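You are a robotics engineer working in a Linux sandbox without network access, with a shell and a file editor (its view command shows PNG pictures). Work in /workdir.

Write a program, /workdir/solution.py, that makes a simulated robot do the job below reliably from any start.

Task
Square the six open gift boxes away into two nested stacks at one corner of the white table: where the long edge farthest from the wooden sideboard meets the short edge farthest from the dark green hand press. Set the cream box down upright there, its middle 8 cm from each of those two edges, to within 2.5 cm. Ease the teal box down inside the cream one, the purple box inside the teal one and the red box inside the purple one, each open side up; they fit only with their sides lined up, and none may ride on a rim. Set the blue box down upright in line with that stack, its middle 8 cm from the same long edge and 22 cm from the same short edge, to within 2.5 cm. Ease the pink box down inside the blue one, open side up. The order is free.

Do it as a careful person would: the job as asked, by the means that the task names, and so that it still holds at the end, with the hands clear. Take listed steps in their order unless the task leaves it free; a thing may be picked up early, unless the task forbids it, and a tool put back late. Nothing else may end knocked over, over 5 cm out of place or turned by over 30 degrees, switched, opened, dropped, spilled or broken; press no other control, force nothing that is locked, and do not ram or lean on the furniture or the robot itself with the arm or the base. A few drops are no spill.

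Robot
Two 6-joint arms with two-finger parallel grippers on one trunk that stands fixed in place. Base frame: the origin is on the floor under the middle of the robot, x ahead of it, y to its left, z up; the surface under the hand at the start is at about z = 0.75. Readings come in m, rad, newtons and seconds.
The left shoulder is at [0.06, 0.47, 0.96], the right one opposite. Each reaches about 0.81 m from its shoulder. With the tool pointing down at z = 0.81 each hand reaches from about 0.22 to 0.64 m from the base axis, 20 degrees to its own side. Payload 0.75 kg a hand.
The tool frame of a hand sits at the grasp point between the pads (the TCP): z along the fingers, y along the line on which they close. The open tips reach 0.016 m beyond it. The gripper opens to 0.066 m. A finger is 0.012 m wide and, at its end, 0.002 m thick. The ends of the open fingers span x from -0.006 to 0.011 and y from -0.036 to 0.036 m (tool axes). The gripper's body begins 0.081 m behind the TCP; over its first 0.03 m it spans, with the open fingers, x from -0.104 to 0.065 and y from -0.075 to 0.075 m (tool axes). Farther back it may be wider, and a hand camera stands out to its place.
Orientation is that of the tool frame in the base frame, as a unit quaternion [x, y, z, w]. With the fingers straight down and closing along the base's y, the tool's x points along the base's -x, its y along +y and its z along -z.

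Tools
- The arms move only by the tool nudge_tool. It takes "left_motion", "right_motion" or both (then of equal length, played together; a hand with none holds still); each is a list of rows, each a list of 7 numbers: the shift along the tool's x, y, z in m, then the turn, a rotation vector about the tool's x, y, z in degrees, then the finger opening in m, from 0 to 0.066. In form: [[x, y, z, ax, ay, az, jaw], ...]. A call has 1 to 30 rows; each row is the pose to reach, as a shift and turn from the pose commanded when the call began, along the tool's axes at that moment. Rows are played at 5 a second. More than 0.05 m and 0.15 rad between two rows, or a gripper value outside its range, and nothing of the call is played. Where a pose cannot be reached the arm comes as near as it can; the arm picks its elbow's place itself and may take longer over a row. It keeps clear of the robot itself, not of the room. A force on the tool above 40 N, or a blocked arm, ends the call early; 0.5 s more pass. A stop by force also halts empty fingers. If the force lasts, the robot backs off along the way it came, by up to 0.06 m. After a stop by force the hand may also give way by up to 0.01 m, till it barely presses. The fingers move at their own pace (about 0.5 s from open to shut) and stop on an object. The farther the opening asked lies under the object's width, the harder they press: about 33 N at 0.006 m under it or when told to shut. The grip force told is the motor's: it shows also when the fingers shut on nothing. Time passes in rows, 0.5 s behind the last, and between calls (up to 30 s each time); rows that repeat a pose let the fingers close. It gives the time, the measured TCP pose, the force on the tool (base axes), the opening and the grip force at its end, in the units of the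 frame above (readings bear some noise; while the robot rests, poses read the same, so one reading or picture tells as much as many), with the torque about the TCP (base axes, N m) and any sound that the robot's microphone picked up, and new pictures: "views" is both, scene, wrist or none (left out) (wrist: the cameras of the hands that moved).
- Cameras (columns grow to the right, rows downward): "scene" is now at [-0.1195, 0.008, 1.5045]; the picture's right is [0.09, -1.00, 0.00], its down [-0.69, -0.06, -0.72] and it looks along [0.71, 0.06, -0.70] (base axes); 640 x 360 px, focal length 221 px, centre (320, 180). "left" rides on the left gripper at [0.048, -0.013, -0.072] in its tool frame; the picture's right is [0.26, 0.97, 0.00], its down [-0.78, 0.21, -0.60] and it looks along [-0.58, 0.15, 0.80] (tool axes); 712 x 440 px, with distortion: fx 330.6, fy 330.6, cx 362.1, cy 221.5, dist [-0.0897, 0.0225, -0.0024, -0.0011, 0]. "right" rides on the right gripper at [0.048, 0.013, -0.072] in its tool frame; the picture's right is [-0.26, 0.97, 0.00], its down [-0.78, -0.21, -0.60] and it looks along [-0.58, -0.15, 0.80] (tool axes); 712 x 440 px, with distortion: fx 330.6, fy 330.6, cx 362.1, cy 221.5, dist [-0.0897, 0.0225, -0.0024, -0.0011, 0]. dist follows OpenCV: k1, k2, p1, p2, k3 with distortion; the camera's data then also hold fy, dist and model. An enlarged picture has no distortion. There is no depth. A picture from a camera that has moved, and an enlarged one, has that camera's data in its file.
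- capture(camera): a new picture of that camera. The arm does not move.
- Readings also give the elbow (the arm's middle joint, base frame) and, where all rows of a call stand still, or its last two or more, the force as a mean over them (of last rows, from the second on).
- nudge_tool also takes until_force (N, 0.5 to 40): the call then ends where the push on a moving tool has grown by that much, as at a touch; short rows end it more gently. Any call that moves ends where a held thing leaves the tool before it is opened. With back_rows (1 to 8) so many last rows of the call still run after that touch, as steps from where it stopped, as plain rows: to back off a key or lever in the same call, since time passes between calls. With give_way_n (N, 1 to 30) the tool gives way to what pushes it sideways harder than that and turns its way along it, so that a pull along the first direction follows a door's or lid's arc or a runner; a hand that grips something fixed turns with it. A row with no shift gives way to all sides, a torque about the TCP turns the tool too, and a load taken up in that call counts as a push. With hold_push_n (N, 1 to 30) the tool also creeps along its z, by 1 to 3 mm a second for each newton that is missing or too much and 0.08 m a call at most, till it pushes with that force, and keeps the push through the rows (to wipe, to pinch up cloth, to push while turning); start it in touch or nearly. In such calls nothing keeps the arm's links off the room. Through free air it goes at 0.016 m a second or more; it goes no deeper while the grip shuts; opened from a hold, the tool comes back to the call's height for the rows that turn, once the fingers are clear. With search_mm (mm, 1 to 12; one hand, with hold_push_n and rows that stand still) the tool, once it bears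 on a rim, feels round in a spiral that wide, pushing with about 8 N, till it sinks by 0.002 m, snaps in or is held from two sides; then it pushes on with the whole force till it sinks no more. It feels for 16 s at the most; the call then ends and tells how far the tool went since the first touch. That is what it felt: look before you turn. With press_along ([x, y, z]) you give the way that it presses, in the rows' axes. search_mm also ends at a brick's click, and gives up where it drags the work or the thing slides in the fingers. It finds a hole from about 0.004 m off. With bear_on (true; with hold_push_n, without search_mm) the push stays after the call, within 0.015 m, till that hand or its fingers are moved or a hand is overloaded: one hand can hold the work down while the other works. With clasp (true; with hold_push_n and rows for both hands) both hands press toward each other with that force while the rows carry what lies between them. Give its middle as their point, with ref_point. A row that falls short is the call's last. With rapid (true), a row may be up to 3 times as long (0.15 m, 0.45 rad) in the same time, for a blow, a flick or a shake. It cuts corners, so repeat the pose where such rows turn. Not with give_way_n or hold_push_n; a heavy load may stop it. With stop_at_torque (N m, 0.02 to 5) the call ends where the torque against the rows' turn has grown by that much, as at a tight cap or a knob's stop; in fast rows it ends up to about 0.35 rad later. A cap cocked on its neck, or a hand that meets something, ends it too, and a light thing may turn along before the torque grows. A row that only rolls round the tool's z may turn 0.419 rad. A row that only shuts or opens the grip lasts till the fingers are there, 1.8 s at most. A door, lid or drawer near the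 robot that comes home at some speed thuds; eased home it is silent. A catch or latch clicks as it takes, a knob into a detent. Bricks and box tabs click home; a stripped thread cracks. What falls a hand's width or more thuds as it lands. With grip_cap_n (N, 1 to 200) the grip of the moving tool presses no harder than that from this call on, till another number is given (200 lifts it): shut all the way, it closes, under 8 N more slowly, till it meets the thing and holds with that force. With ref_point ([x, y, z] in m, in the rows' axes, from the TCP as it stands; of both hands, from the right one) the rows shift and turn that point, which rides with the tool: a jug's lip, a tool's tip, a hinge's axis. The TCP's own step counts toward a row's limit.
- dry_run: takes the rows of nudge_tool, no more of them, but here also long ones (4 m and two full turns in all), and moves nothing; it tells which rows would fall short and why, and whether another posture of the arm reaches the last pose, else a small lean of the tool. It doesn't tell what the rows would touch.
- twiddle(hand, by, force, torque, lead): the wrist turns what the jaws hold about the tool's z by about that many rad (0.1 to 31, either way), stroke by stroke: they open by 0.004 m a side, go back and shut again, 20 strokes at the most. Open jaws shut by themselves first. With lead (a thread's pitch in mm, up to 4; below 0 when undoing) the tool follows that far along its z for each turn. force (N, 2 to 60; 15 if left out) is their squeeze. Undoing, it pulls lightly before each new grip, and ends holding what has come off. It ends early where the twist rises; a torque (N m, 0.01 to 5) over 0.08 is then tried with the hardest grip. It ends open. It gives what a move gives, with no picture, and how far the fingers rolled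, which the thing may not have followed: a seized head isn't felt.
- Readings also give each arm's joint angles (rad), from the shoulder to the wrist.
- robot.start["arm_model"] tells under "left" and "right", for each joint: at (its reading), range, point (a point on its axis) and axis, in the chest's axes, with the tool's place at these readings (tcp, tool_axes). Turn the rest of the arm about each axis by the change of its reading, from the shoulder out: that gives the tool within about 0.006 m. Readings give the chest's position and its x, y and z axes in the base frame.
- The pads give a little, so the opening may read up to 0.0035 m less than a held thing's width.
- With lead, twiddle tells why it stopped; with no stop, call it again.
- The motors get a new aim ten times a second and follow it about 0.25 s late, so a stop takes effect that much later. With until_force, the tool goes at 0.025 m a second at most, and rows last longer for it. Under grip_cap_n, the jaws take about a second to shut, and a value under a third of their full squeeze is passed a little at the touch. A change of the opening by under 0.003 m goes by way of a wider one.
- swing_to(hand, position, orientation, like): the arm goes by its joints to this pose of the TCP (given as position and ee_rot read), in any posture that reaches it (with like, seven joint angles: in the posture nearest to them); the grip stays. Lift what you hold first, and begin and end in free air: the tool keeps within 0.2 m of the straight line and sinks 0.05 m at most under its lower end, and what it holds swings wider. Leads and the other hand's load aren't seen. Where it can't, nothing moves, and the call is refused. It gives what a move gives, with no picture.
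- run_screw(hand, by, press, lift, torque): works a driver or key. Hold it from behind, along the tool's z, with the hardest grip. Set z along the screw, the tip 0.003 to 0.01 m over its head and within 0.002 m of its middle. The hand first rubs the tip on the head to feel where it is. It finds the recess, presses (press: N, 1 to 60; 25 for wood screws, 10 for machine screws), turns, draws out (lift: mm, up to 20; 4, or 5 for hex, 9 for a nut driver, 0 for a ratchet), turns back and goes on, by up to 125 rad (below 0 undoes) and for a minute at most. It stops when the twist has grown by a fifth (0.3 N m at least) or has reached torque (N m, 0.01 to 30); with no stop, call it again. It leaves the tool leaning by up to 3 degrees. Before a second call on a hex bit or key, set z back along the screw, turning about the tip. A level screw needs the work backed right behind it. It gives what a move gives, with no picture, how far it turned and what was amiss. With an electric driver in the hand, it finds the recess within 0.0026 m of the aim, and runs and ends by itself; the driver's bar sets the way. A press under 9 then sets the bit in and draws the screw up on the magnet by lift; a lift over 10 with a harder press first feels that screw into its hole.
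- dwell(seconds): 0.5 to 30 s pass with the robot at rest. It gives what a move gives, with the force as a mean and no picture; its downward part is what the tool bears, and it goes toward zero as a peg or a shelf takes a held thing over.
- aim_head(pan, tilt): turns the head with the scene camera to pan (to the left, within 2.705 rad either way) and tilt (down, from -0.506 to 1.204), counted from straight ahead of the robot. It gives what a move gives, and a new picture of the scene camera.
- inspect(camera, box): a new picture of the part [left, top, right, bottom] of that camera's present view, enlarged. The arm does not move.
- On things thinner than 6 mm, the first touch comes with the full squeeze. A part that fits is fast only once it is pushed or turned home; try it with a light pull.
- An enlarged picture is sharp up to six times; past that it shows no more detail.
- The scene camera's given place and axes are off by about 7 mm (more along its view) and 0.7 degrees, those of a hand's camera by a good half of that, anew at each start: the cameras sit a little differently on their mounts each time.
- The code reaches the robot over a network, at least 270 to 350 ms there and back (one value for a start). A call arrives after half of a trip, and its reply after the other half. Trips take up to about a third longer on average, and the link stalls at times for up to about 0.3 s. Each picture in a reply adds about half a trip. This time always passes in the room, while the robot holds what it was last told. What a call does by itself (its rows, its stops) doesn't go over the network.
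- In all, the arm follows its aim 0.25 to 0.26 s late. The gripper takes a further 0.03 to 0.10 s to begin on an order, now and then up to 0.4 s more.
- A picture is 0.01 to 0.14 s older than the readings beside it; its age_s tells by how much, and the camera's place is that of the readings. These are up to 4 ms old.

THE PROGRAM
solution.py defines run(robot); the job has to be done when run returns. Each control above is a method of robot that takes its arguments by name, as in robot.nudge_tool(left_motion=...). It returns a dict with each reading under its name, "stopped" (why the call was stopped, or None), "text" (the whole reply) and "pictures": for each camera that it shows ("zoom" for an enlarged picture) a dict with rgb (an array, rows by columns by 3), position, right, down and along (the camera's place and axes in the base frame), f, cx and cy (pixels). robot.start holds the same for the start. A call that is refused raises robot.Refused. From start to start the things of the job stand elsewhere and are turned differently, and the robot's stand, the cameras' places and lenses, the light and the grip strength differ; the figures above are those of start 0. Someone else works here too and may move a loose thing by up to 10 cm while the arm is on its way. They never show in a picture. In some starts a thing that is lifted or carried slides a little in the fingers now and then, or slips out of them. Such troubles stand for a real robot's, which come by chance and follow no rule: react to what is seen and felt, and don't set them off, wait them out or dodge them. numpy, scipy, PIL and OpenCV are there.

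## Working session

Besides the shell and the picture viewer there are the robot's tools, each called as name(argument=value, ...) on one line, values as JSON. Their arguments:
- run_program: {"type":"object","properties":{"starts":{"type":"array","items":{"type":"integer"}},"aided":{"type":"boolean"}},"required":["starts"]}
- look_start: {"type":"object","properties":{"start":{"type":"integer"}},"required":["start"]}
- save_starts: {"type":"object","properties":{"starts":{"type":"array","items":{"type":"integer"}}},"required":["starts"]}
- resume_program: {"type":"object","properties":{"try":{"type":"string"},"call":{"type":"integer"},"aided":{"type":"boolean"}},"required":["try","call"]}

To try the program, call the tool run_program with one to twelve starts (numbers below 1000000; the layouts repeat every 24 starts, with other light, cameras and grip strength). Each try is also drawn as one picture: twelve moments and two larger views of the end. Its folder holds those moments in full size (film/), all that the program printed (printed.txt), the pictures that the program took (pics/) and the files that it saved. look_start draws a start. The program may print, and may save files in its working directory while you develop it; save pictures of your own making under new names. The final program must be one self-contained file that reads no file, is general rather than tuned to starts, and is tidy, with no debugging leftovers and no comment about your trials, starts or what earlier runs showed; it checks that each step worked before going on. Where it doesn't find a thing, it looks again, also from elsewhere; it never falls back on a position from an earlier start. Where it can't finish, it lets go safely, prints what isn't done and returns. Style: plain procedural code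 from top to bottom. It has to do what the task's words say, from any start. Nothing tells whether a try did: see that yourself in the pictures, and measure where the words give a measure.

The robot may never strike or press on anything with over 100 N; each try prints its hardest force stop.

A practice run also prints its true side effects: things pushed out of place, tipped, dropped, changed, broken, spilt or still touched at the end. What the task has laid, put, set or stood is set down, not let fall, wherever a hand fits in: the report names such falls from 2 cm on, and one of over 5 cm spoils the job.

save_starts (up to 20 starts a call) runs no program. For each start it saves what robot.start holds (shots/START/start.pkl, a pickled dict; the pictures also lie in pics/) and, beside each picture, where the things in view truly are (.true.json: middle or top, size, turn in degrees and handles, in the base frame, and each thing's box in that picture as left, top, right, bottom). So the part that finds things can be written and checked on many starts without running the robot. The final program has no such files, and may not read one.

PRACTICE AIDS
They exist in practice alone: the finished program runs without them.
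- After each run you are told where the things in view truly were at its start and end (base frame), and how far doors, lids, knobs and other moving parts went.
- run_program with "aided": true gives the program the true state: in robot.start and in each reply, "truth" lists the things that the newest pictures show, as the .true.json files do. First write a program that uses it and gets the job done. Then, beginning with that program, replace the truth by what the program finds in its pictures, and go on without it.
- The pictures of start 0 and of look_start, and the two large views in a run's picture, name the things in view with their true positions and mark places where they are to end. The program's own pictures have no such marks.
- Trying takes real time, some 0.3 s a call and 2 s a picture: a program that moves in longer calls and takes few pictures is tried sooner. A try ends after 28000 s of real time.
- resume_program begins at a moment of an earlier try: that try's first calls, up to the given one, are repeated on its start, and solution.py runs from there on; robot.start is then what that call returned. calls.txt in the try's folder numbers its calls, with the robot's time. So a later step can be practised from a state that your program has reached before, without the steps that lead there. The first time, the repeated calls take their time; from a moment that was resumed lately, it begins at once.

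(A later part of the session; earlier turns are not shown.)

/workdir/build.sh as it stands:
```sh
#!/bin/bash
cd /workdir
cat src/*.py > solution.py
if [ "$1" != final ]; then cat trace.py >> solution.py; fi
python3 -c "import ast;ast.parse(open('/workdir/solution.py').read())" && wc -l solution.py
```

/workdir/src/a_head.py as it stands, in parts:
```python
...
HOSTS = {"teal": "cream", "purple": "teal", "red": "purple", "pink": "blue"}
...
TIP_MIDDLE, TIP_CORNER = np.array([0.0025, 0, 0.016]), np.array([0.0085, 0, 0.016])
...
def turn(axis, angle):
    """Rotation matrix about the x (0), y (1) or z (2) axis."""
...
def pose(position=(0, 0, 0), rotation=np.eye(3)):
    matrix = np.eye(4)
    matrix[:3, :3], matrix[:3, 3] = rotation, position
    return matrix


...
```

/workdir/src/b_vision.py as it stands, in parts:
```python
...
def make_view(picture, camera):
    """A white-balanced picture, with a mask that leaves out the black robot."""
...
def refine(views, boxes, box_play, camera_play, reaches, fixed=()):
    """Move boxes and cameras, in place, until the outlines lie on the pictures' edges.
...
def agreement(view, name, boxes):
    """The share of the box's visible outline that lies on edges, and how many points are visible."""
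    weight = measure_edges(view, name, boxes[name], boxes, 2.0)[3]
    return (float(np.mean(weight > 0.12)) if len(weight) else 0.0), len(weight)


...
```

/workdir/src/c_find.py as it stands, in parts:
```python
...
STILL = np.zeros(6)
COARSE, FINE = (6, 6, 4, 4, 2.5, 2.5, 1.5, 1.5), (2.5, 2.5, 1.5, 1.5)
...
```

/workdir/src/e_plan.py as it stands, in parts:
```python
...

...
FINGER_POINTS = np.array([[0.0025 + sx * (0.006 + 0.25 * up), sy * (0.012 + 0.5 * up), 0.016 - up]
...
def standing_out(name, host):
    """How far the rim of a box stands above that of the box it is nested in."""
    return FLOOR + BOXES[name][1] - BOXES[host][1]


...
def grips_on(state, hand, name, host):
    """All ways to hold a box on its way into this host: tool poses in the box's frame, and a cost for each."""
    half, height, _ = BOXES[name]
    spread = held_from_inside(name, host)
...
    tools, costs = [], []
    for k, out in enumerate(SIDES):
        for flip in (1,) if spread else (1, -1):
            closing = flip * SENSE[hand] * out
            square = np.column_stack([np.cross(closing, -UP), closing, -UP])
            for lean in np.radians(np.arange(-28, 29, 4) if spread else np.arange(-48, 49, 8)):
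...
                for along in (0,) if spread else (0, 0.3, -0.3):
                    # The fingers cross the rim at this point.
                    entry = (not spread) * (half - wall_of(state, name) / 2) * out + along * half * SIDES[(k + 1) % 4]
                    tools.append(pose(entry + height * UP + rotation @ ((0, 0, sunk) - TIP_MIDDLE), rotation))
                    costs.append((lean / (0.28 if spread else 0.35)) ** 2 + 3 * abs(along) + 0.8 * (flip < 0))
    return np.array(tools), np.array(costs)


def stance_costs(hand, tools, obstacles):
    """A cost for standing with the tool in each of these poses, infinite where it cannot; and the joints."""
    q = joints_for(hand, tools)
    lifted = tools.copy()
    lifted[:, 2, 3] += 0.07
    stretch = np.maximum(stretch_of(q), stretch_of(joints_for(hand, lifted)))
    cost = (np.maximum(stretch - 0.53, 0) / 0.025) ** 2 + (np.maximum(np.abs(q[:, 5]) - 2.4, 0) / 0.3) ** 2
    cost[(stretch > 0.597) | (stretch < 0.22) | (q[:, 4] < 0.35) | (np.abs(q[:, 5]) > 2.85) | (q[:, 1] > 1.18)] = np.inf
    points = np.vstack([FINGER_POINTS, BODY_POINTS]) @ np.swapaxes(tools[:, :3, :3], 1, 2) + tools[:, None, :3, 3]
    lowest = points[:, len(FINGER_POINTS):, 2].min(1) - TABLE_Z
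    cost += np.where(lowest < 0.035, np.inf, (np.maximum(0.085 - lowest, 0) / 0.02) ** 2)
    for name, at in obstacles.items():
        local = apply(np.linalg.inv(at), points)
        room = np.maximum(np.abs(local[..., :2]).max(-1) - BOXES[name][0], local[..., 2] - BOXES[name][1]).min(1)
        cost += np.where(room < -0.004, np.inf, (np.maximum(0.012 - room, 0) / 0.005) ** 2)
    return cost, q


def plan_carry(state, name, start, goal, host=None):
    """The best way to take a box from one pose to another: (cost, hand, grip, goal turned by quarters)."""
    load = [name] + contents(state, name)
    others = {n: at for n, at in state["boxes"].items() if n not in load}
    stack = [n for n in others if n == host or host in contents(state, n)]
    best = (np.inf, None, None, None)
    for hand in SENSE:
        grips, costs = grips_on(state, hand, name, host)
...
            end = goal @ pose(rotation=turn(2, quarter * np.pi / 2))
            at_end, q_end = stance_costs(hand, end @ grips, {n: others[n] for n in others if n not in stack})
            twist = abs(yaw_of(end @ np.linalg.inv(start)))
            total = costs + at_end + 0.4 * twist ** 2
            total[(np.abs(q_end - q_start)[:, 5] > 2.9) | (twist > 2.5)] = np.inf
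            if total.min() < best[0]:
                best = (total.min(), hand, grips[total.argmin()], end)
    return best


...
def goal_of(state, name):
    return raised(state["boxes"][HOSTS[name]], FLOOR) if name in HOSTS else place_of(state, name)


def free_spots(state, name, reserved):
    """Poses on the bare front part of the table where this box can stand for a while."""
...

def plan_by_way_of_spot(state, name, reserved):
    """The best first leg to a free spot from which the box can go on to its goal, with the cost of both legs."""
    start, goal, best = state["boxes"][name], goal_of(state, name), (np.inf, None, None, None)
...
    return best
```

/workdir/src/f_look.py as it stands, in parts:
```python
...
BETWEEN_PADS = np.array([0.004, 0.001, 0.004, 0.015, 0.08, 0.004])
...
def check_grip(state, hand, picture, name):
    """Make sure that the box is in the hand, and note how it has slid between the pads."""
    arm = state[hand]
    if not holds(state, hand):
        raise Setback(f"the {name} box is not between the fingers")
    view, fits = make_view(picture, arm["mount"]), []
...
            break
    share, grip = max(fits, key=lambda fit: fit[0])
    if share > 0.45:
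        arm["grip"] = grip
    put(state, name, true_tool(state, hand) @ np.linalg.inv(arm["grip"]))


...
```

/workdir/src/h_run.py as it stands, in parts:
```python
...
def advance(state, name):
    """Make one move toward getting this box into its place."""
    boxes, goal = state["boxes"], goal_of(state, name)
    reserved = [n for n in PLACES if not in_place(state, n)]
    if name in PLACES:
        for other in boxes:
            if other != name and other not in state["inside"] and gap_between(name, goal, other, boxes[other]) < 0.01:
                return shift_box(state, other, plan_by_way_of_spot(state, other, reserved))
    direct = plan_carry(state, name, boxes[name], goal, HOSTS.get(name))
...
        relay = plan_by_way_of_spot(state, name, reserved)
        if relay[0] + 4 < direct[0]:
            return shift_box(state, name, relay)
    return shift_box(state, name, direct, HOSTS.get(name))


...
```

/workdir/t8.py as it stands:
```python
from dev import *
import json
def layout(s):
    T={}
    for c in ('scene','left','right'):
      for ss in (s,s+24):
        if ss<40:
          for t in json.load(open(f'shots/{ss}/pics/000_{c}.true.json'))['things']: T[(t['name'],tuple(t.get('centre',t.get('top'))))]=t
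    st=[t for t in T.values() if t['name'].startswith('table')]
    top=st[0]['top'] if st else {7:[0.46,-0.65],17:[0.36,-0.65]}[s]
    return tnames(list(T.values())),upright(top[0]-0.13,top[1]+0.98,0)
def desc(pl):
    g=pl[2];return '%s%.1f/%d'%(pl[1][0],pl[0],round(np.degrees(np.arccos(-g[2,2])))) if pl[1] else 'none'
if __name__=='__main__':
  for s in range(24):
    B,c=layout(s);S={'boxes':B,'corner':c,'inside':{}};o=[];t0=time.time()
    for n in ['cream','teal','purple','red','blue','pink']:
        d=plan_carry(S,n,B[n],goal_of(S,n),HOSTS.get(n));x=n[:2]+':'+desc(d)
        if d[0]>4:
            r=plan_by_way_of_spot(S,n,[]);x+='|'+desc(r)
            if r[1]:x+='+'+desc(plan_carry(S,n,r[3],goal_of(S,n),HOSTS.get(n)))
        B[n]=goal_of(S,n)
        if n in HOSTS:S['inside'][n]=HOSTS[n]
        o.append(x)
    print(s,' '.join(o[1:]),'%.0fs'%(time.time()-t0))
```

```bash
cd /workdir && python3 - <<'EOF'
s=open('src/e_plan.py').read()
s=s.replace("PINCH_DEPTH, SPREAD_DEPTH = 0.014, 0.022","PINCH_DEPTH, SPREAD_DEPTH = 0.014, 0.021")
s=s.replace("""    depth = SPREAD_DEPTH if spread else min(PINCH_DEPTH, standing_out(name, host) + 0.003 if host else 1)
""","""    depth = min(PINCH_DEPTH, standing_out(name, host) + 0.003) if host else PINCH_DEPTH
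""")
s=s.replace("np.arange(-16, 17, 4) if spread","np.arange(-28, 29, 4) if spread")
s=s.replace("""                rotation = square @ turn(1, lean)
                for along""","""                rotation, slant = square @ turn(1, lean), abs(np.tan(lean))
                sunk = SPREAD_DEPTH - 0.009 * slant if spread else depth / np.cos(lean) - 0.004 * slant
                for along""")
s=s.replace("""                    sunk = (depth - 0.004 * abs(np.sin(lean))) / np.cos(lean)
""","")
s=s.replace("(lean / (0.2 if spread else 0.35))","(lean / (0.28 if spread else 0.35))")
s=s.replace("""        at_start, q_start = stance_costs(state, hand, start @ grips, others)
        for quarter""","""        at_start, q_start = stance_costs(hand, start @ grips, others)
        costs = costs * (2 if host else 1) + at_start
        grips, q_start, costs = (part[costs < best[0]] for part in (grips, q_start, costs))
        for quarter""")
s=s.replace("for quarter in range(4):","for quarter in range(4 if len(grips) else 0):")
s=s.replace("total = costs * (2 if host else 1) + at_start + at_end","total = costs + at_end")
s=s.replace("stance_costs(state, hand,","stance_costs(hand,")
a=s.index('def plan_by_way_of_spot')
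s=s[:a]+'''def plan_by_way_of_spot(state, name, reserved):
    """The best first leg to a free spot from which the box can go on to its goal, with the cost of both legs."""
    start, goal, best = state["boxes"][name], goal_of(state, name), (np.inf, None, None, None)
    onward = [(plan_carry(state, name, spot, goal, HOSTS.get(name))[0], spot) for spot in free_spots(state, name, reserved)]
    for later, spot in sorted(onward, key=lambda leg: leg[0]):
        if later < best[0]:
            cost, *first = plan_carry(state, name, start, spot)
            best = min(best, (cost + later, *first), key=lambda plan: plan[0])
    return best
'''
open('src/e_plan.py','w').write(s)

s=open('src/f_look.py').read()
a=s.index('    view, fits = make_view(picture, arm["mount"]), []');b=s.index('    share, grip = max(fits')
s=s[:a]+'''    view, fits = make_view(picture, arm["mount"]), []
    for slide, swivel in [(slide, swivel) for swivel in (0, 0.15, -0.15) for slide in (0, 0.005, 0.01)]:
        slid = pose(TIP_MIDDLE + (0, 0, slide), turn(1, swivel)) @ pose(-TIP_MIDDLE)
        load = {name: slid @ np.linalg.inv(arm["grip"])}
        refine([view], load, {name: BETWEEN_PADS}, [STILL], (10, 10) + COARSE if fits else COARSE)
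        fits.append((agreement(view, name, load)[0] + (0 if fits else 0.05), np.linalg.inv(load[name])))
        if fits[0][0] > 0.7:
            break
'''+s[b:]
open('src/f_look.py','w').write(s)
s=open('src/h_run.py').read()
s=s.replace("if direct[0] > 6:","if direct[0] > 5:")
open('src/h_run.py','w').write(s)
EOF
./build.sh; python3 t8.py
```

```text
1190 solution.py
0 te:l0.5/8 pu:l8.4/32|l5.6/32+l0.3/8 re:none|r2.3/16+l1.5/12 bl:l8.0/32|l8.2/32+l0.2/8 pi:r4.9/20|r3.8/16+r3.1/16 7s
1 te:l0.1/0 pu:l6.9/32|l4.2/32+l0.0/0 re:none|r0.7/8+l0.4/4 bl:l3.6/24 pi:r1.9/12 2s
2 te:l0.3/0 pu:l3.2/24 re:l13.9/28|r1.9/16+l1.0/8 bl:l3.6/24 pi:none|r5.5/24+l2.6/12 2s
3 te:l0.0/0 pu:l4.6/24|l3.0/32+l0.0/0 re:none|r0.4/0+l0.4/4 bl:l7.7/32|l7.7/32+l0.0/0 pi:r2.0/12 5s
4 te:l0.2/0 pu:l0.5/0 re:none|r0.3/8+l0.0/0 bl:l6.9/32|l6.9/32+l0.0/0 pi:r5.3/20|r4.1/8+l3.7/16 5s
5 te:l0.2/0 pu:l2.3/16 re:l13.6/28|r0.3/8+l0.0/0 bl:l8.7/32|l8.7/32+l0.0/0 pi:r4.6/16|r3.8/0+l3.7/16 4s
6 te:l0.0/0 pu:l0.7/8 re:l14.1/28|r0.3/8+l0.0/0 bl:l4.5/32|l4.5/32+l0.0/0 pi:r6.2/24|r5.9/24+l3.7/16 6s
7 te:l0.0/0 pu:l3.0/16 re:l15.2/28|r1.9/16+l1.0/8 bl:l3.7/32 pi:none|r9.0/24+l2.6/12 2s
8 te:l0.2/0 pu:l2.5/16 re:l12.8/28|r0.2/0+l0.0/0 bl:l9.3/32|l9.2/32+l0.0/0 pi:r0.4/4 4s
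9 te:l0.0/0 pu:l2.3/16 re:l4.5/20|r0.5/8+l0.2/4 bl:l2.0/24 pi:r10.9/24|r1.3/8+l1.0/8 2s
10 te:l0.0/0 pu:l0.6/0 re:none|r0.4/8+l0.2/4 bl:l0.7/8 pi:r10.8/24|r1.0/0+l1.0/8 2s
11 te:l0.0/0 pu:l0.1/0 re:l2.9/16 bl:l5.1/32|l5.0/32+l0.0/0 pi:r11.3/28|r2.8/24+l1.0/8 4s
12 te:l0.0/0 pu:l0.6/0 re:none|r0.2/0+l0.0/0 bl:l1.6/24 pi:r2.7/16 1s
13 te:l0.0/0 pu:l7.5/32|r4.1/32+l0.0/0 re:none|r0.5/0+l0.4/4 bl:l4.4/32|l4.4/32+l0.0/0 pi:r1.6/12 5s
14 te:l0.0/0 pu:l0.3/8 re:none|r0.1/0+l0.0/0 bl:l1.2/8 pi:r2.7/16 1s
15 te:l0.0/0 pu:l1.3/16 re:l4.9/20|r0.6/8+l0.0/0 bl:l3.7/24 pi:r4.8/20|r4.4/16+l3.7/16 3s
16 te:l0.0/0 pu:l0.0/0 re:l13.0/28|r0.1/0+l0.0/0 bl:l1.5/24 pi:r2.6/16 1s
17 te:l0.0/0 pu:l0.2/0 re:l1.2/8 bl:l0.0/0 pi:l7.3/20|r0.9/16+l0.2/4 1s
18 te:l0.0/0 pu:l1.4/8 re:r13.4/28|r0.1/0+l0.0/0 bl:l1.1/16 pi:r0.3/4 1s
19 te:l0.0/0 pu:l0.1/0 re:none|r0.0/0+l0.0/0 bl:l2.3/24 pi:r3.4/16 1s
20 te:l0.0/0 pu:l1.9/16 re:r12.8/28|r0.0/0+l0.0/0 bl:l4.5/32|l4.5/32+l0.0/0 pi:r0.5/4 4s
21 te:l0.0/0 pu:l0.1/0 re:l11.7/28|r0.0/0+l0.0/0 bl:l4.2/24|l4.2/24+l0.0/0 pi:r2.5/16 4s
22 te:l0.0/0 pu:l1.0/8 re:l3.0/16 bl:l11.5/40|l11.5/40+l0.0/0 pi:l14.2/28|r5.5/24+l1.0/8 5s
23 te:l0.0/0 pu:l0.0/0 re:none|r0.0/0+l0.0/0 bl:l1.7/24 pi:l7.3/20|r0.9/16+l0.2/4 2s
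```

```bash
cd /workdir && ls && wc -l src/*.py trace.py replay.py dev.py && cat build.sh && cat src/a_head.py src/b_vision.py
```

```text
build.sh
dev.py
exp
exp_spread.py
mont.py
pics
replay.py
runs
shots
solution.py
src
start0
t1.py
t2.py
t3.py
t4.py
t5.py
t6.py
t7.py
t8.py
tab.py
trace.py
v
   91 src/a_head.py
  232 src/b_vision.py
  133 src/c_find.py
  154 src/d_arm.py
  129 src/e_plan.py
  175 src/f_look.py
  138 src/g_carry.py
   64 src/h_run.py
   74 trace.py
   32 replay.py
   25 dev.py
 1247 total
#!/bin/bash
cd /workdir
cat src/*.py > solution.py
if [ "$1" != final ]; then cat trace.py >> solution.py; fi
python3 -c "import ast;ast.parse(open('/workdir/solution.py').read())" && wc -l solution.py
"""Square six open gift boxes away into two nested stacks at a corner of the table.

A box is wider than the gripper, so it is carried by a pinch on one wall. Boxes are found
by fitting their known shape to pictures. The hand's own camera guides each pinch; the head
camera and the camera of the idle hand together guide each box into its place.
Poses are 4 x 4 matrices; a box's pose is that of the middle of its underside.
"""
import cv2
import numpy as np
from scipy.optimize import least_squares
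from scipy.spatial.transform import Rotation

TABLE_Z = 0.75
# Half width, height (m) and hue (degrees) of each box.
BOXES = {
    "cream": (0.0550, 0.042, 58), "teal": (0.0500, 0.047, 187), "purple": (0.0450, 0.057, 260),
    "red": (0.0400, 0.037, 1), "blue": (0.0450, 0.047, 225), "pink": (0.0400, 0.037, 338),
}
WALL, FLOOR, ROUNDING = 0.0025, 0.0035, 0.001
UP = np.array([0.0, 0.0, 1.0])
SIDES = np.array([[1.0, 0, 0], [0, 1.0, 0], [-1.0, 0, 0], [0, -1.0, 0]])
# What goes inside what, and where the two outer boxes go: from the long edge and from the short edge.
HOSTS = {"teal": "cream", "purple": "teal", "red": "purple", "pink": "blue"}
PLACES = {"cream": (0.08, 0.08), "blue": (0.08, 0.22)}

# The robot: the sense of each arm's joints, its links, and the gripper in the tool frame.
SENSE = {"left": -1.0, "right": 1.0}
OTHER = {"left": "right", "right": "left"}
UPPER_ARM, CRANK, FOREARM, HAND = 0.30585, 0.196, 0.3, 0.1997
WIDE_OPEN = 0.066
TIP_MIDDLE, TIP_CORNER = np.array([0.0025, 0, 0.016]), np.array([0.0085, 0, 0.016])


class Setback(Exception):
    """A step did not go as planned; the scene has to be looked at afresh."""


# ---------------------------------------------------------------- geometry

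def turn(axis, angle):
    """Rotation matrix about the x (0), y (1) or z (2) axis."""
    i, j = (axis + 1) % 3, (axis + 2) % 3
    rot = np.zeros(np.shape(angle) + (3, 3)) + np.eye(3)
    rot[..., i, i] = rot[..., j, j] = np.cos(angle)
    rot[..., j, i], rot[..., i, j] = np.sin(angle), -np.sin(angle)
    return rot


def pose(position=(0, 0, 0), rotation=np.eye(3)):
    matrix = np.eye(4)
    matrix[:3, :3], matrix[:3, 3] = rotation, position
    return matrix


def upright(x, y, yaw, z=TABLE_Z):
    return pose((x, y, z), turn(2, yaw))


def apply(matrix, points):
    return points @ matrix[:3, :3].T + matrix[:3, 3]


def difference(a, b):
    """Shift and rotation vector that lead from pose a to pose b."""
    return np.r_[b[:3, 3] - a[:3, 3], Rotation.from_matrix(b[:3, :3] @ a[:3, :3].T).as_rotvec()]


def displaced(matrix, step):
    return pose(matrix[:3, 3] + step[:3], Rotation.from_rotvec(step[3:]).as_matrix() @ matrix[:3, :3])


def raised(matrix, height):
    return pose(matrix[:3, 3] + height * UP, matrix[:3, :3])


def yaw_of(matrix):
    return np.arctan2(matrix[1, 0] - matrix[0, 1], matrix[0, 0] + matrix[1, 1])


def tilt_of(matrix):
    return np.arccos(np.clip(matrix[2, 2], -1, 1))


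def square_angle(angle):
    """An angle between two squares, brought within 45 degrees."""
    return (angle + np.pi / 4) % (np.pi / 2) - np.pi / 4


def unit(vectors):
    return vectors / np.linalg.norm(vectors, axis=-1, keepdims=True)


# ---------------------------------------------------------------- pictures

def camera_of(picture):
    """The pose that the robot reports for a picture's camera."""
    axes = np.column_stack([picture[k] for k in ("right", "down", "along")])
    return pose(picture["position"], Rotation.from_matrix(axes).as_matrix())


def make_view(picture, camera):
    """A white-balanced picture, with a mask that leaves out the black robot."""
    rgb = np.asarray(picture["rgb"], np.float32)
    pixels = rgb[::4, ::4].reshape(-1, 3)
    grey = pixels.mean(1)
    neutral = (np.ptp(pixels, axis=1) < 0.3 * grey) & (pixels.max(1) < 252) & (grey > 70)
    white = np.full(3, 200.0)
    if neutral.sum() > 50:
        white = np.median(pixels[neutral & (grey >= np.median(grey[neutral]))], axis=0)
    image = (rgb / white).astype(np.float32)
    smooth = cv2.blur(image, (3, 3))
    dark = (smooth.max(2) < 0.34) & (np.ptp(smooth, axis=2) < 0.065)
    dark = cv2.morphologyEx(dark.astype(np.uint8), cv2.MORPH_OPEN, np.ones((7, 7), np.uint8))
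    return {
        "camera": camera, "image": image, "f": picture["f"], "maps": {},
        "centre": np.array([picture["cx"], picture["cy"]]) - 0.5,
        "dist": np.asarray(picture.get("dist", np.zeros(5))),
        "free": 1 - cv2.dilate(dark, np.ones((7, 7), np.uint8)).astype(np.float32),
    }


def project(view, points):
    """Pixels (column, row) at which a view shows these points."""
    local = (points - view["camera"][:3, 3]) @ view["camera"][:3, :3]
    depth = np.maximum(local[..., 2], 1e-3)
    x, y = np.clip(local[..., 0] / depth, -3, 3), np.clip(local[..., 1] / depth, -3, 3)
    k1, k2, p1, p2 = view["dist"][:4]
    r2 = x * x + y * y
    radial = 1 + k1 * r2 + k2 * r2 * r2
    bent = [x * radial + 2 * p1 * x * y + p2 * (r2 + 2 * x * x),
            y * radial + 2 * p2 * x * y + p1 * (r2 + 2 * y * y)]
    return view["centre"] + view["f"] * np.stack(bent, -1)


def sample(image, pixels, border=cv2.BORDER_CONSTANT):
    """Values of an image at a two-dimensional array of pixels."""
    return cv2.remap(image, pixels.astype(np.float32), None, cv2.INTER_LINEAR, borderMode=border)


def tint(colours, name):
    """How strongly white-balanced colours show the hue of a box."""
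    hue = np.radians(BOXES[name][2])
    a = colours @ np.float32([0.816, -0.408, -0.408])
    b = colours @ np.float32([0.0, 0.707, -0.707])
    along, across = a * np.cos(hue) + b * np.sin(hue), b * np.cos(hue) - a * np.sin(hue)
    if name == "cream":
        return np.clip(along - 0.7 * np.abs(across), -0.03, 0.14).astype(np.float32)
    return np.maximum(along - 1.3 * np.abs(across), 0).astype(np.float32)


def edge_maps(view, name, blur):
    """Tint and brightness of a view, blurred, as two channels."""
    if (name, blur) not in view["maps"]:
        if name not in view["maps"]:
            view["maps"][name] = np.dstack([tint(view["image"], name), np.minimum(view["image"].mean(2), 1.5)])
        view["maps"][name, blur] = cv2.GaussianBlur(view["maps"][name], (0, 0), blur)
    return view["maps"][name, blur]


# ---------------------------------------------------------------- fitting boxes to pictures

def hidden_by(points, eye, name, at):
    """Which points lie behind a wall or the floor of this box, as seen from the eye."""
    half, height, _ = BOXES[name]
    back = np.linalg.inv(at)
    start, ray = apply(back, points), apply(back, eye) - apply(back, points)
    hidden = np.zeros(len(points), bool)
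    middle = half - WALL / 2
    for axis, level in ((0, middle), (0, -middle), (1, middle), (1, -middle), (2, FLOOR / 2)):
        t = (level - start[:, axis]) / np.where(np.abs(ray[:, axis]) < 1e-9, 1e-9, ray[:, axis])
        hit = start + t[:, None] * ray
        hidden |= ((t > 0) & (t < 1) & (np.abs(hit[:, :2]).max(1) < half + 0.001)
                   & (hit[:, 2] > -0.001) & (hit[:, 2] < height + 0.0015))
    return hidden


def outline(view, name, at, others):
    """Visible points where the box's coloured paper ends in this view.

    Returns the points, their pixels, the direction in the picture that leads off the paper,
    and whether each lies on the rim.
    """
    half, height, _ = BOXES[name]
    eye = view["camera"][:3, 3]
    local_eye = apply(np.linalg.inv(at), eye)
    facing = SIDES @ local_eye > half
    inset, spread = half - ROUNDING, np.linspace(-0.93, 0.93, 16)[:, None]
    edges = []
    for k, out in enumerate(SIDES):
        along = SIDES[(k + 1) % 4]
        line = inset * (out + spread * along)
        rim = line + (height - ROUNDING) * UP
        if local_eye[2] > height:
            edges.append((rim, along, -out, True))
        if facing[k] != (local_eye[2] > height) or (facing[k] and name == "cream"):
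            edges.append((rim, along, out if local_eye[2] > height else UP, True))
        if facing[k] != (local_eye[2] < 0):
            edges.append((line + ROUNDING * UP, along, out - UP, False))
        if facing[k] != facing[(k + 1) % 4]:
            corner = inset * (out + along) + height * np.linspace(0.1, 0.9, 7)[:, None] * UP
            edges.append((corner, UP, out + along, False))
    axis_points = np.vstack([edge[0] for edge in edges])
    tangent, away, on_rim = (np.repeat([edge[i] for edge in edges], [len(edge[0]) for edge in edges], 0)
                             for i in (1, 2, 3))
    normal = unit(np.cross(tangent, local_eye - axis_points))
    normal *= np.sign((normal * away).sum(1))[:, None]
    inward = on_rim & ((away[:, :2] * axis_points[:, :2]).sum(1) < 0)
    points = apply(at, axis_points + ROUNDING * np.where(inward, 0.6, 1.0)[:, None] * normal)
    pixels = project(view, points)
    run = unit(project(view, points + 1e-4 * tangent @ at[:3, :3].T) - pixels + 1e-12)
    off = run[:, ::-1] * (1, -1)
    off *= np.sign((off * (project(view, points + 1e-4 * normal @ at[:3, :3].T) - pixels)).sum(1))[:, None]
    seen = (points - eye) @ view["camera"][:3, 2] > 0.02
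    for other, other_at in others.items():
        if other != name:
            seen &= ~hidden_by(points, eye, other, other_at)
    return points[seen], pixels[seen], off[seen], on_rim[seen]


def edge_response(view, name, before, after, on_rim, blur):
    """Strength of the step off the box's paper between two arrays of pixels; about 1 for a clear edge."""
    maps = edge_maps(view, name, blur)
    drop = sample(maps, before, cv2.BORDER_REPLICATE) - sample(maps, after, cv2.BORDER_REPLICATE)
    if name == "cream":
        light = np.where(on_rim[:, None], drop[..., 1], 0.6 * np.abs(drop[..., 1]))
        strength = (drop[..., 0] + 0.3 * light) / 0.03
    else:
        strength = (drop[..., 0] - 0.25 * on_rim[:, None] * np.minimum(drop[..., 1], 0)) / 0.045
    return np.maximum(strength, 0) * (sample(view["free"], (before + after) / 2) > 0.99)


def measure_edges(view, name, at, others, reach):
    """For each visible outline point, the offset in pixels to the edge found near it."""
    points, pixels, off, on_rim = outline(view, name, at, others)
    if len(points):
        usable = sample(view["free"], pixels[None])[0] > 0.99
        points, pixels, off, on_rim = points[usable], pixels[usable], off[usable], on_rim[usable]
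    if not len(points):
        return points, off, np.zeros(0), np.zeros(0)
    blur = 0.7 if reach < 3 else 1.2 if reach < 8 else 2.0
    offsets = np.linspace(-2.5, 2.5, 31) * max(reach, 1.5)
    middle = pixels[:, None] + offsets[:, None] * off[:, None]
    half_step, run = (0.4 + 0.6 * blur) * off[:, None], (off[:, ::-1] * (1, -1))[:, None]
    response = np.mean([edge_response(view, name, middle + s * run - half_step, middle + s * run + half_step,
                                      on_rim, blur) for s in (-3, -1.5, 0, 1.5, 3)], axis=0)
    left, centre, right = response[:, :-2], response[:, 1:-1], response[:, 2:]
    merit = np.tanh(centre) * np.exp(-0.5 * (offsets[1:-1] / reach) ** 2) * (centre > left) * (centre >= right)
    best = np.arange(len(points)), merit.argmax(1)
    bend = np.minimum(left[best] - 2 * centre[best] + right[best], -1e-6)
    fine = np.clip(0.5 * (left[best] - right[best]) / bend, -0.5, 0.5)
    offset = offsets[1:-1][best[1]] + fine * (offsets[1] - offsets[0])
    weight = np.tanh(centre[best]) ** 2 * (merit[best] > 0) / (1 + (offset / (0.7 * reach)) ** 2) ** 2
    return points, off, offset, weight


def refine(views, boxes, box_play, camera_play, reaches, fixed=()):
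    """Move boxes and cameras, in place, until the outlines lie on the pictures' edges.

    box_play (by name) and camera_play (one for each view) hold six standard deviations, three
    for a shift and three for a turn. Boxes named in fixed are measured, but stay as they are.
    """
    names = list(box_play)
    play = np.maximum(np.concatenate([box_play[n] for n in names] + list(camera_play)), 1e-6)
    prior = [boxes[n] for n in names] + [view["camera"] for view in views]
    for reach in reaches:
        now = [boxes[n] for n in names] + [view["camera"] for view in views]
        normal = np.diag(play ** -2.0)
        pull = np.concatenate([difference(a, b) for a, b in zip(now, prior)]) / play ** 2
        for v, view in enumerate(views):
            eye, axes = view["camera"][:3, 3], view["camera"][:3, :3]
            for name in names + list(fixed):
                points, off, offset, weight = measure_edges(view, name, boxes[name], boxes, reach)
                local = (points - eye) @ axes
                slope = np.column_stack([off, -(off * local[:, :2]).sum(1) / local[:, 2]])
                slope = view["f"] / local[:, 2:] * slope @ axes.T
                rows = np.zeros((len(points), len(play)))
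                c = 6 * (len(names) + v)
                rows[:, c:c + 6] = -np.hstack([slope, np.cross(points - eye, slope)])
                if name in box_play:
                    b = 6 * names.index(name)
                    rows[:, b:b + 6] = np.hstack([slope, np.cross(points - boxes[name][:3, 3], slope)])
                weighted = rows.T * weight / max(reach, 1.0) ** 2
                normal += weighted @ rows
                pull += weighted @ offset
        steps = np.linalg.solve(normal, pull).reshape(-1, 6)
        for name, step in zip(names, steps):
            boxes[name] = displaced(boxes[name], step)
        for view, step in zip(views, steps[len(names):]):
            view["camera"] = displaced(view["camera"], step)


def agreement(view, name, boxes):
    """The share of the box's visible outline that lies on edges, and how many points are visible."""
    weight = measure_edges(view, name, boxes[name], boxes, 2.0)[3]
    return (float(np.mean(weight > 0.12)) if len(weight) else 0.0), len(weight)


def best_shift(view, names, boxes, span, stride=3):
    """The shift of the picture, in pixels, that brings the outlines of these boxes onto edges."""
    steps = np.arange(-(span // stride), span // stride + 1) * stride
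    shifts = np.stack(np.meshgrid(steps, steps), -1).reshape(-1, 2)
    score = np.zeros(len(shifts))
    for name in names:
        _, pixels, off, on_rim = (part[::2] for part in outline(view, name, boxes[name], boxes))
        if len(pixels):
            middle, half_step = pixels[:, None] + shifts, 2.0 * off[:, None]
            score += np.tanh(edge_response(view, name, middle - half_step, middle + half_step, on_rim, 2.0)).sum(0)
    return shifts[score.argmax()], score.max()


def aim_camera(view, names, boxes, span, rolls=(0.0,)):
    """Coarsely turn a view's camera, in place, so that it shows these boxes where they are seen."""
    given, trials = view["camera"], []
    target = np.mean([boxes[n][:3, 3] for n in names], axis=0)
    sight = unit(target - given[:3, 3])
    for roll in rolls:
        view["camera"] = displaced(given, np.r_[0, 0, 0, roll * sight])
        trials.append((*best_shift(view, names, boxes, span), view["camera"]))
    shift, _, view["camera"] = max(trials, key=lambda trial: trial[1])
    local = sight @ view["camera"][:3, :3]
    seen = unit(local / local[2] + np.r_[shift / view["f"], 0]) @ view["camera"][:3, :3].T
    view["camera"] = displaced(view["camera"], np.r_[0, 0, 0, np.cross(seen, sight)])
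```

```bash
cd /workdir && cat src/c_find.py src/d_arm.py
```

```text
# ---------------------------------------------------------------- finding the boxes and the table's corner

CELL = 0.002
GRID = np.stack(np.meshgrid(np.arange(0.12, 0.92, CELL), np.arange(-0.48, 0.52, CELL), indexing="ij"), -1)
ON_TABLE = np.array([0.02, 0.02, 0, 0, 0, 0.2])
IN_HAND = np.array([0.02, 0.02, 0.02, 0.15, 0.15, 0.15])
STILL = np.zeros(6)
COARSE, FINE = (6, 6, 4, 4, 2.5, 2.5, 1.5, 1.5), (2.5, 2.5, 1.5, 1.5)


def from_above(view, image, z):
    """The level z as it would look from straight above, on the grid."""
    return sample(image, project(view, np.dstack([GRID, np.full(GRID.shape[:2], z)])), cv2.BORDER_REPLICATE)


def paper_share(view, name, at, others):
    """The share of the box's visible outer walls that shows its colour."""
    half, height, _ = BOXES[name]
    eye = view["camera"][:3, 3]
    facing = SIDES @ unit(apply(np.linalg.inv(at), eye))
    points = apply(at, np.array([half * (SIDES[k] + s * SIDES[(k + 1) % 4]) + z * height * UP
                                 for k in range(4) if facing[k] > min(0.2, 0.9 * facing.max())
                                 for s in (-0.8, -0.55, -0.3, 0.3, 0.55, 0.8) for z in (0.3, 0.55, 0.8)]))
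    pixels = project(view, points)[None]
    seen = sample(view["free"], pixels)[0] > 0.99
    for other, other_at in others.items():
        if other != name:
            seen &= ~hidden_by(points, eye, other, other_at)
    colours = sample(view["image"], pixels)[0][seen]
    strength = tint(colours, name) / (colours.mean(1) + 0.05)
    if name == "cream":
        good = (strength > 0.02) & (np.ptp(colours, axis=1) < 0.4 * colours.mean(1))
    elif name in ("red", "pink"):
        good = (strength > 0.12) & ((colours[:, 1] < 0.4 * colours[:, 0]) == (name == "red"))
    else:
        good = strength > 0.15
    return good.sum() / max(len(good), 6)


def rim_candidates(view, name, z):
    """Upright poses at the level z whose rim runs along edges of the picture."""
    half, height, _ = BOXES[name]
    top = from_above(view, cv2.GaussianBlur(view["image"], (0, 0), 0.6), z + height)
    gx, gy = cv2.Sobel(top, cv2.CV_32F, 0, 1) / 8, cv2.Sobel(top, cv2.CV_32F, 1, 0) / 8
    power = cv2.blur((gx * gx + gy * gy).sum(2), (3, 3)) + 0.03 ** 2
    cos2 = cv2.blur((gx * gx - gy * gy).sum(2), (3, 3)) / power
    sin2 = cv2.blur((2 * gx * gy).sum(2), (3, 3)) / power
    size = int(1.5 * half / CELL)
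    x, y = CELL * np.mgrid[-size:size + 1, -size:size + 1]
    yaws, scores = np.radians(np.arange(0, 90, 5)), []
    for yaw in yaws:
        u, v = np.abs(x * np.cos(yaw) + y * np.sin(yaw)), np.abs(y * np.cos(yaw) - x * np.sin(yaw))
        kernel = np.exp(-0.5 * ((np.maximum(u, v) - half + WALL / 2) / CELL) ** 2) * np.sign(u - v)
        scores.append(cv2.filter2D(cos2 * np.float32(np.cos(2 * yaw)) + sin2 * np.float32(np.sin(2 * yaw)), -1,
                                   (kernel / np.abs(kernel).sum()).astype(np.float32)))
    best, which = np.max(scores, 0), np.argmax(scores, 0)
    peaks = np.argwhere((best >= cv2.dilate(best, np.ones((7, 7), np.uint8))) & (best > 0.1))
    peaks = sorted(map(tuple, peaks), key=lambda peak: -best[peak])[:80]
    return [(best[peak], upright(*GRID[peak], yaws[which[peak]], z)) for peak in peaks]


def find_box(view, name, others, z=TABLE_Z):
    """The pose of a box that stands upright anywhere at the level z, or None."""
    ranked = sorted(((score * paper_share(view, name, at, others), at) for score, at in rim_candidates(view, name, z)),
                    key=lambda candidate: -candidate[0])
    best_quality, best = 0.3, None
    for score, at in ranked[:4]:
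        if score > 0.03:
            boxes = {**others, name: at}
            refine([view], boxes, {name: ON_TABLE}, [STILL], COARSE[2:])
            share, count = agreement(view, name, boxes)
            quality = share * min(count / 60, 1) * paper_share(view, name, boxes[name], others)
            if quality > best_quality:
                best_quality, best = quality, boxes[name]
    return best


def line_profile(image, axis, offsets, spans, angle):
    """A grid image along parallel lines that cross this axis at these offsets; one row for each line."""
    line = offsets[:, None] + np.tan(angle) * spans
    rows, columns = (line, spans + 0 * line) if axis == 0 else (spans + 0 * line, line)
    return sample(image, (np.dstack([columns, rows]) - GRID[0, 0, ::-1]) / CELL)


def find_corner(view):
    """Pose of the table's near left corner, x along the short edge and y along the long one, or None.

    The robot stands at the long edge away from the sideboard, with the hand press far to its right.
    """
    top = from_above(view, cv2.GaussianBlur(view["image"], (0, 0), 0.8), TABLE_Z)
    free = from_above(view, view["free"], TABLE_Z)
    white = np.log(np.clip(top.min(2) - 1.5 * np.maximum(top[..., 0] - top[..., 2], 0), 0.05, 1.2))
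    rise_x, rise_y = (np.clip(slope, -0.15, 0.15) * free for slope in np.gradient(white))
    xs, ys, along_front = GRID[:, 0, 0], GRID[0, :, 1], np.arange(-0.3, 0.2, CELL)
    angles = np.radians(np.arange(-10, 10.1, 0.2))
    scores = np.array([line_profile(rise_x, 0, xs, along_front, angle).mean(1) for angle in angles])
    a, i = np.unravel_index(scores.argmax(), scores.shape)
    # The table top shows a front face; its upper edge is the last step before the even surface.
    behind = xs[i] + np.arange(-0.006, 0.032, CELL / 2)
    steps = np.abs(np.median(line_profile(np.gradient(top.mean(2), axis=0), 0, behind, along_front, angles[a]), 1))
    peaks = np.flatnonzero((steps[1:-1] > 0.025) & (steps[1:-1] >= np.maximum(steps[:-2], steps[2:])))
    if scores.max() < 0.05 or not len(peaks):
        return None
    front = behind[peaks[-1] + 1]
    along_left = front + np.arange(0.01, 0.42, CELL)
    falls = np.average(-line_profile(rise_y, 1, ys, along_left, -angles[a]), axis=1,
                       weights=np.where(along_left < front + 0.15, 3, 1))
    if falls.max() < 0.04:
        return None
    slope = np.tan(angles[a])
    return upright(*np.linalg.solve([[1, -slope], [slope, 1]], [front, ys[falls.argmax()]]), -angles[a])


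def find_fingertip(view, side):
    """Pixel of the leading corner of a wide open finger, in a view whose camera is given in the tool frame."""
    tip = TIP_CORNER + (0, side * WIDE_OPEN / 2, 0)
    guess = project(view, tip)
    way = unit(project(view, tip + 1e-3 * np.array([1, -0.7 * side, 0.5])) - guess)
    window = guess + np.dstack(np.meshgrid(*[np.arange(-60, 60, 1 / 3)] * 2))
    colours = sample(cv2.GaussianBlur(view["image"], (0, 0), 0.5), window)
    level = colours.max(2) + 2.5 * np.maximum(np.ptp(cv2.blur(colours, (7, 7)), axis=2) - 0.05, 0)
    dark = cv2.morphologyEx((level < 0.42).astype(np.uint8), cv2.MORPH_OPEN, np.ones((4, 4), np.uint8))
    count, labels, stats, _ = cv2.connectedComponentsWithStats(dark)
    if count < 2:
        return None
    finger = window[labels == 1 + stats[1:, cv2.CC_STAT_AREA].argmax()]
    corner = finger[np.argsort(finger @ way)[-4:]].mean(0)
    ring = corner + 7 * np.array([turn(2, angle)[:2, :2] @ way for angle in np.radians(np.arange(0, 360, 10))])
    around = sample(level, (ring[None] - window[0, 0]) * 3)[0]
    clear = around[np.r_[-8:9]].min() > 0.48 and 6 <= (around < 0.42).sum() <= 13
    return corner if clear and np.abs(corner - guess).max() < 52 else None


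# ---------------------------------------------------------------- the arms

def shoulder_of(hand):
    return np.array([0.06, -0.47 * SENSE[hand], 0.96])


def tool_pose(hand, q):
    """Forward kinematics of the six joints."""
    sense = SENSE[hand]
    waist = turn(2, sense * q[0])
    forearm = waist @ turn(1, q[1] + q[2])
    tool = forearm @ turn(2, sense * q[3]) @ turn(1, q[4]) @ turn(2, sense * q[5])
    links = UPPER_ARM * waist @ turn(1, q[1] + CRANK) + FOREARM * forearm + HAND * tool
    return pose(shoulder_of(hand) + links[:, 2], tool)


def joints_for(hand, tools):
    """Inverse kinematics of one pose or many; a pose out of reach gives the arm stretched toward it."""
    sense = SENSE[hand]
    wrist = tools[..., :3, 3] - HAND * tools[..., :3, 2] - shoulder_of(hand)
    cosine = ((wrist ** 2).sum(-1) - UPPER_ARM ** 2 - FOREARM ** 2) / (2 * UPPER_ARM * FOREARM)
    bend = np.arccos(np.clip(cosine, -1, np.cos(0.12)))
    lean = (np.arctan2(np.hypot(wrist[..., 0], wrist[..., 1]), wrist[..., 2])
            - np.arctan2(FOREARM * np.sin(bend), UPPER_ARM + FOREARM * np.cos(bend)))
    heading = np.arctan2(wrist[..., 1], wrist[..., 0])
    rest = np.swapaxes(turn(2, heading) @ turn(1, lean + bend), -1, -2) @ tools[..., :3, :3]
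    return np.stack([sense * heading, lean - CRANK, bend + CRANK,
                     sense * np.arctan2(rest[..., 1, 2], rest[..., 0, 2]), np.arccos(np.clip(rest[..., 2, 2], -1, 1)),
                     sense * np.arctan2(rest[..., 2, 1], -rest[..., 2, 0])], -1)


def stretch_of(q):
    """Distance from the shoulder to the wrist."""
    return np.sqrt(UPPER_ARM ** 2 + FOREARM ** 2 + 2 * UPPER_ARM * FOREARM * np.cos(q[..., 2] - CRANK))


def friction_lag(q, way):
    """How far each joint rests beyond its aim after turning this way (+1 or -1), through weight and friction."""
    lever = UPPER_ARM * np.sin(q[1] + CRANK) + FOREARM * np.sin(q[1] + q[2])
    sag = np.array([0, -3 + 58 * lever, 6, 0, 0.5, 0])
    friction = np.array([2.4, 4 + 33 * lever, 8, 2.7, 4, 2.7])
    return (sag - way * friction) / 1000


def joints_now(state, hand):
    return np.delete(state["readings"][hand + "_joint angles"], 2)


def true_tool(state, hand):
    """Where the tool is held to be: its reading, corrected by what the cameras last showed."""
    return displaced(tool_pose(hand, joints_now(state, hand)), state[hand]["error"])


def note_tool(state, hand, seen):
    state[hand]["error"] = difference(tool_pose(hand, joints_now(state, hand)), seen)


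def keep(state, reply):
    state["readings"].update({key: value for key, value in reply.items() if key != "pictures"})
    return reply


def play(state, hand, aims, jaw, look=False):
    """Send the arm through these joint aims, one to a row."""
    arm = state[hand]
    arm["jaw"] = arm["jaw"] if jaw is None else jaw
    tools = [arm["aim"]]
    for q in aims:
        last, step = tools[-1], difference(tools[-1], tool_pose(hand, q))
        count = int(max(np.linalg.norm(step[:3]) / 0.048, np.linalg.norm(step[3:]) / 0.14)) + 1
        tools += [displaced(last, step * (k + 1) / count) for k in range(count)]
    for first in range(1, len(tools), 30):
        rows = []
        for tool in tools[first:first + 30]:
            step = difference(np.eye(4), np.linalg.inv(arm["aim"]) @ tool)
            rows.append([*step[:3].tolist(), *np.degrees(step[3:]).tolist(), float(arm["jaw"])])
        views = "wrist" if look and first + 30 >= len(tools) else "none"
        reply = keep(state, state["robot"].nudge_tool(**{hand + "_motion": rows}, views=views))
        arm.update(aim=tools[first + len(rows) - 1], parked=False)
        if reply["stopped"]:
            arm["aim"] = tool_pose(hand, joints_now(state, hand))
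            raise Setback(f"the {hand} arm was stopped: {reply['stopped']}")
    return reply["pictures"][hand] if look else None


def follow(state, hand, path, jaw=None, look=False, touching=False):
    """Take the joints along a path, aiming each one ahead by its friction, and learn from where they end."""
    arm, start = state[hand], joints_now(state, hand)
    way = np.where(np.diff(np.vstack([start, path]), axis=0) >= 0, 1, -1)
    busy = np.abs(path - start).max(0) > 0.0008
    resting = start - joints_for(hand, arm["aim"])
    lags = np.array([np.where(busy, friction_lag(q, w) + arm["learned"][(w > 0) * 1, range(6)], resting)
                     for q, w in zip(path, way)])
    picture = play(state, hand, [start - lags[0], *(path - lags), path[-1] - lags[-1]], jaw, look)
    if not touching:
        miss = np.clip(joints_now(state, hand) - path[-1], -0.006, 0.006)
        arm["learned"][(way[-1] > 0) * 1, range(6)] += 0.6 * miss * busy
        arm["learned"] = np.clip(arm["learned"], -0.015, 0.015)
    return picture


def eased(count):
    t = np.arange(1, count + 1) / count
    return t * t * (3 - 2 * t)


def move(state, hand, goals, speed=0.1, **options):
    """Move the tool in straight lines through these true poses."""
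    tools = [tool_pose(hand, joints_now(state, hand))]
    for goal in goals:
        last, step = tools[-1], difference(tools[-1], displaced(goal, -state[hand]["error"]))
        length = max(np.linalg.norm(step[:3]), 0.25 * np.linalg.norm(step[3:]))
        tools += [displaced(last, t * step) for t in eased(int(5 * length / speed) + 2)]
    path = joints_for(hand, np.array(tools))
    if np.abs(np.diff(path, axis=0)).max() > 1.0 or np.abs(path[:, 5]).max() > 3.04:
        raise Setback(f"the {hand} wrist cannot turn that far")
    return follow(state, hand, path[1:], **options)


def travel(state, hand, goal, **options):
    """Take the empty hand to a true pose by its joints, well above the table."""
    start, end = joints_now(state, hand), joints_for(hand, displaced(goal, -state[hand]["error"]))
    count = int((np.abs(end - start) / [0.07, 0.07, 0.1, 0.1, 0.1, 0.1]).max()) + 3
    return follow(state, hand, start + eased(count)[:, None] * (end - start), **options)


def set_jaw(state, hand, jaw, look=False):
    return play(state, hand, [joints_for(hand, state[hand]["aim"])] * 3, jaw, look)


def lookout(hand):
    """The pose in which a hand rests: out of the head's view of the boxes, its own camera on them."""
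    sense = SENSE[hand]
    return pose((0.31, -0.30 if hand == "right" else 0.48, 1.03),
                turn(2, sense * np.radians(75)) @ turn(1, np.radians(163)))


def park(state, hand):
    """Lift the empty hand clear and take it to its lookout."""
    arm, goal = state[hand], lookout(hand)
    if arm["parked"]:
        return
    if arm["aim"] is not None:
        now = true_tool(state, hand)
        if now[2, 3] < 0.93:
            move(state, hand, [raised(now, 0.94 - now[2, 3])])
        travel(state, hand, displaced(goal, arm["error"]), jaw=WIDE_OPEN)
    # A swing ends at an absolute aim, from which the relative rows are reckoned again.
    keep(state, state["robot"].swing_to(hand=hand, position=goal[:3, 3].tolist(),
                                        orientation=Rotation.from_matrix(goal[:3, :3]).as_quat().tolist(),
                                        like=np.insert(joints_for(hand, goal), 2, 0).tolist()))
    arm.update(aim=goal, parked=True, aimed=False)
```

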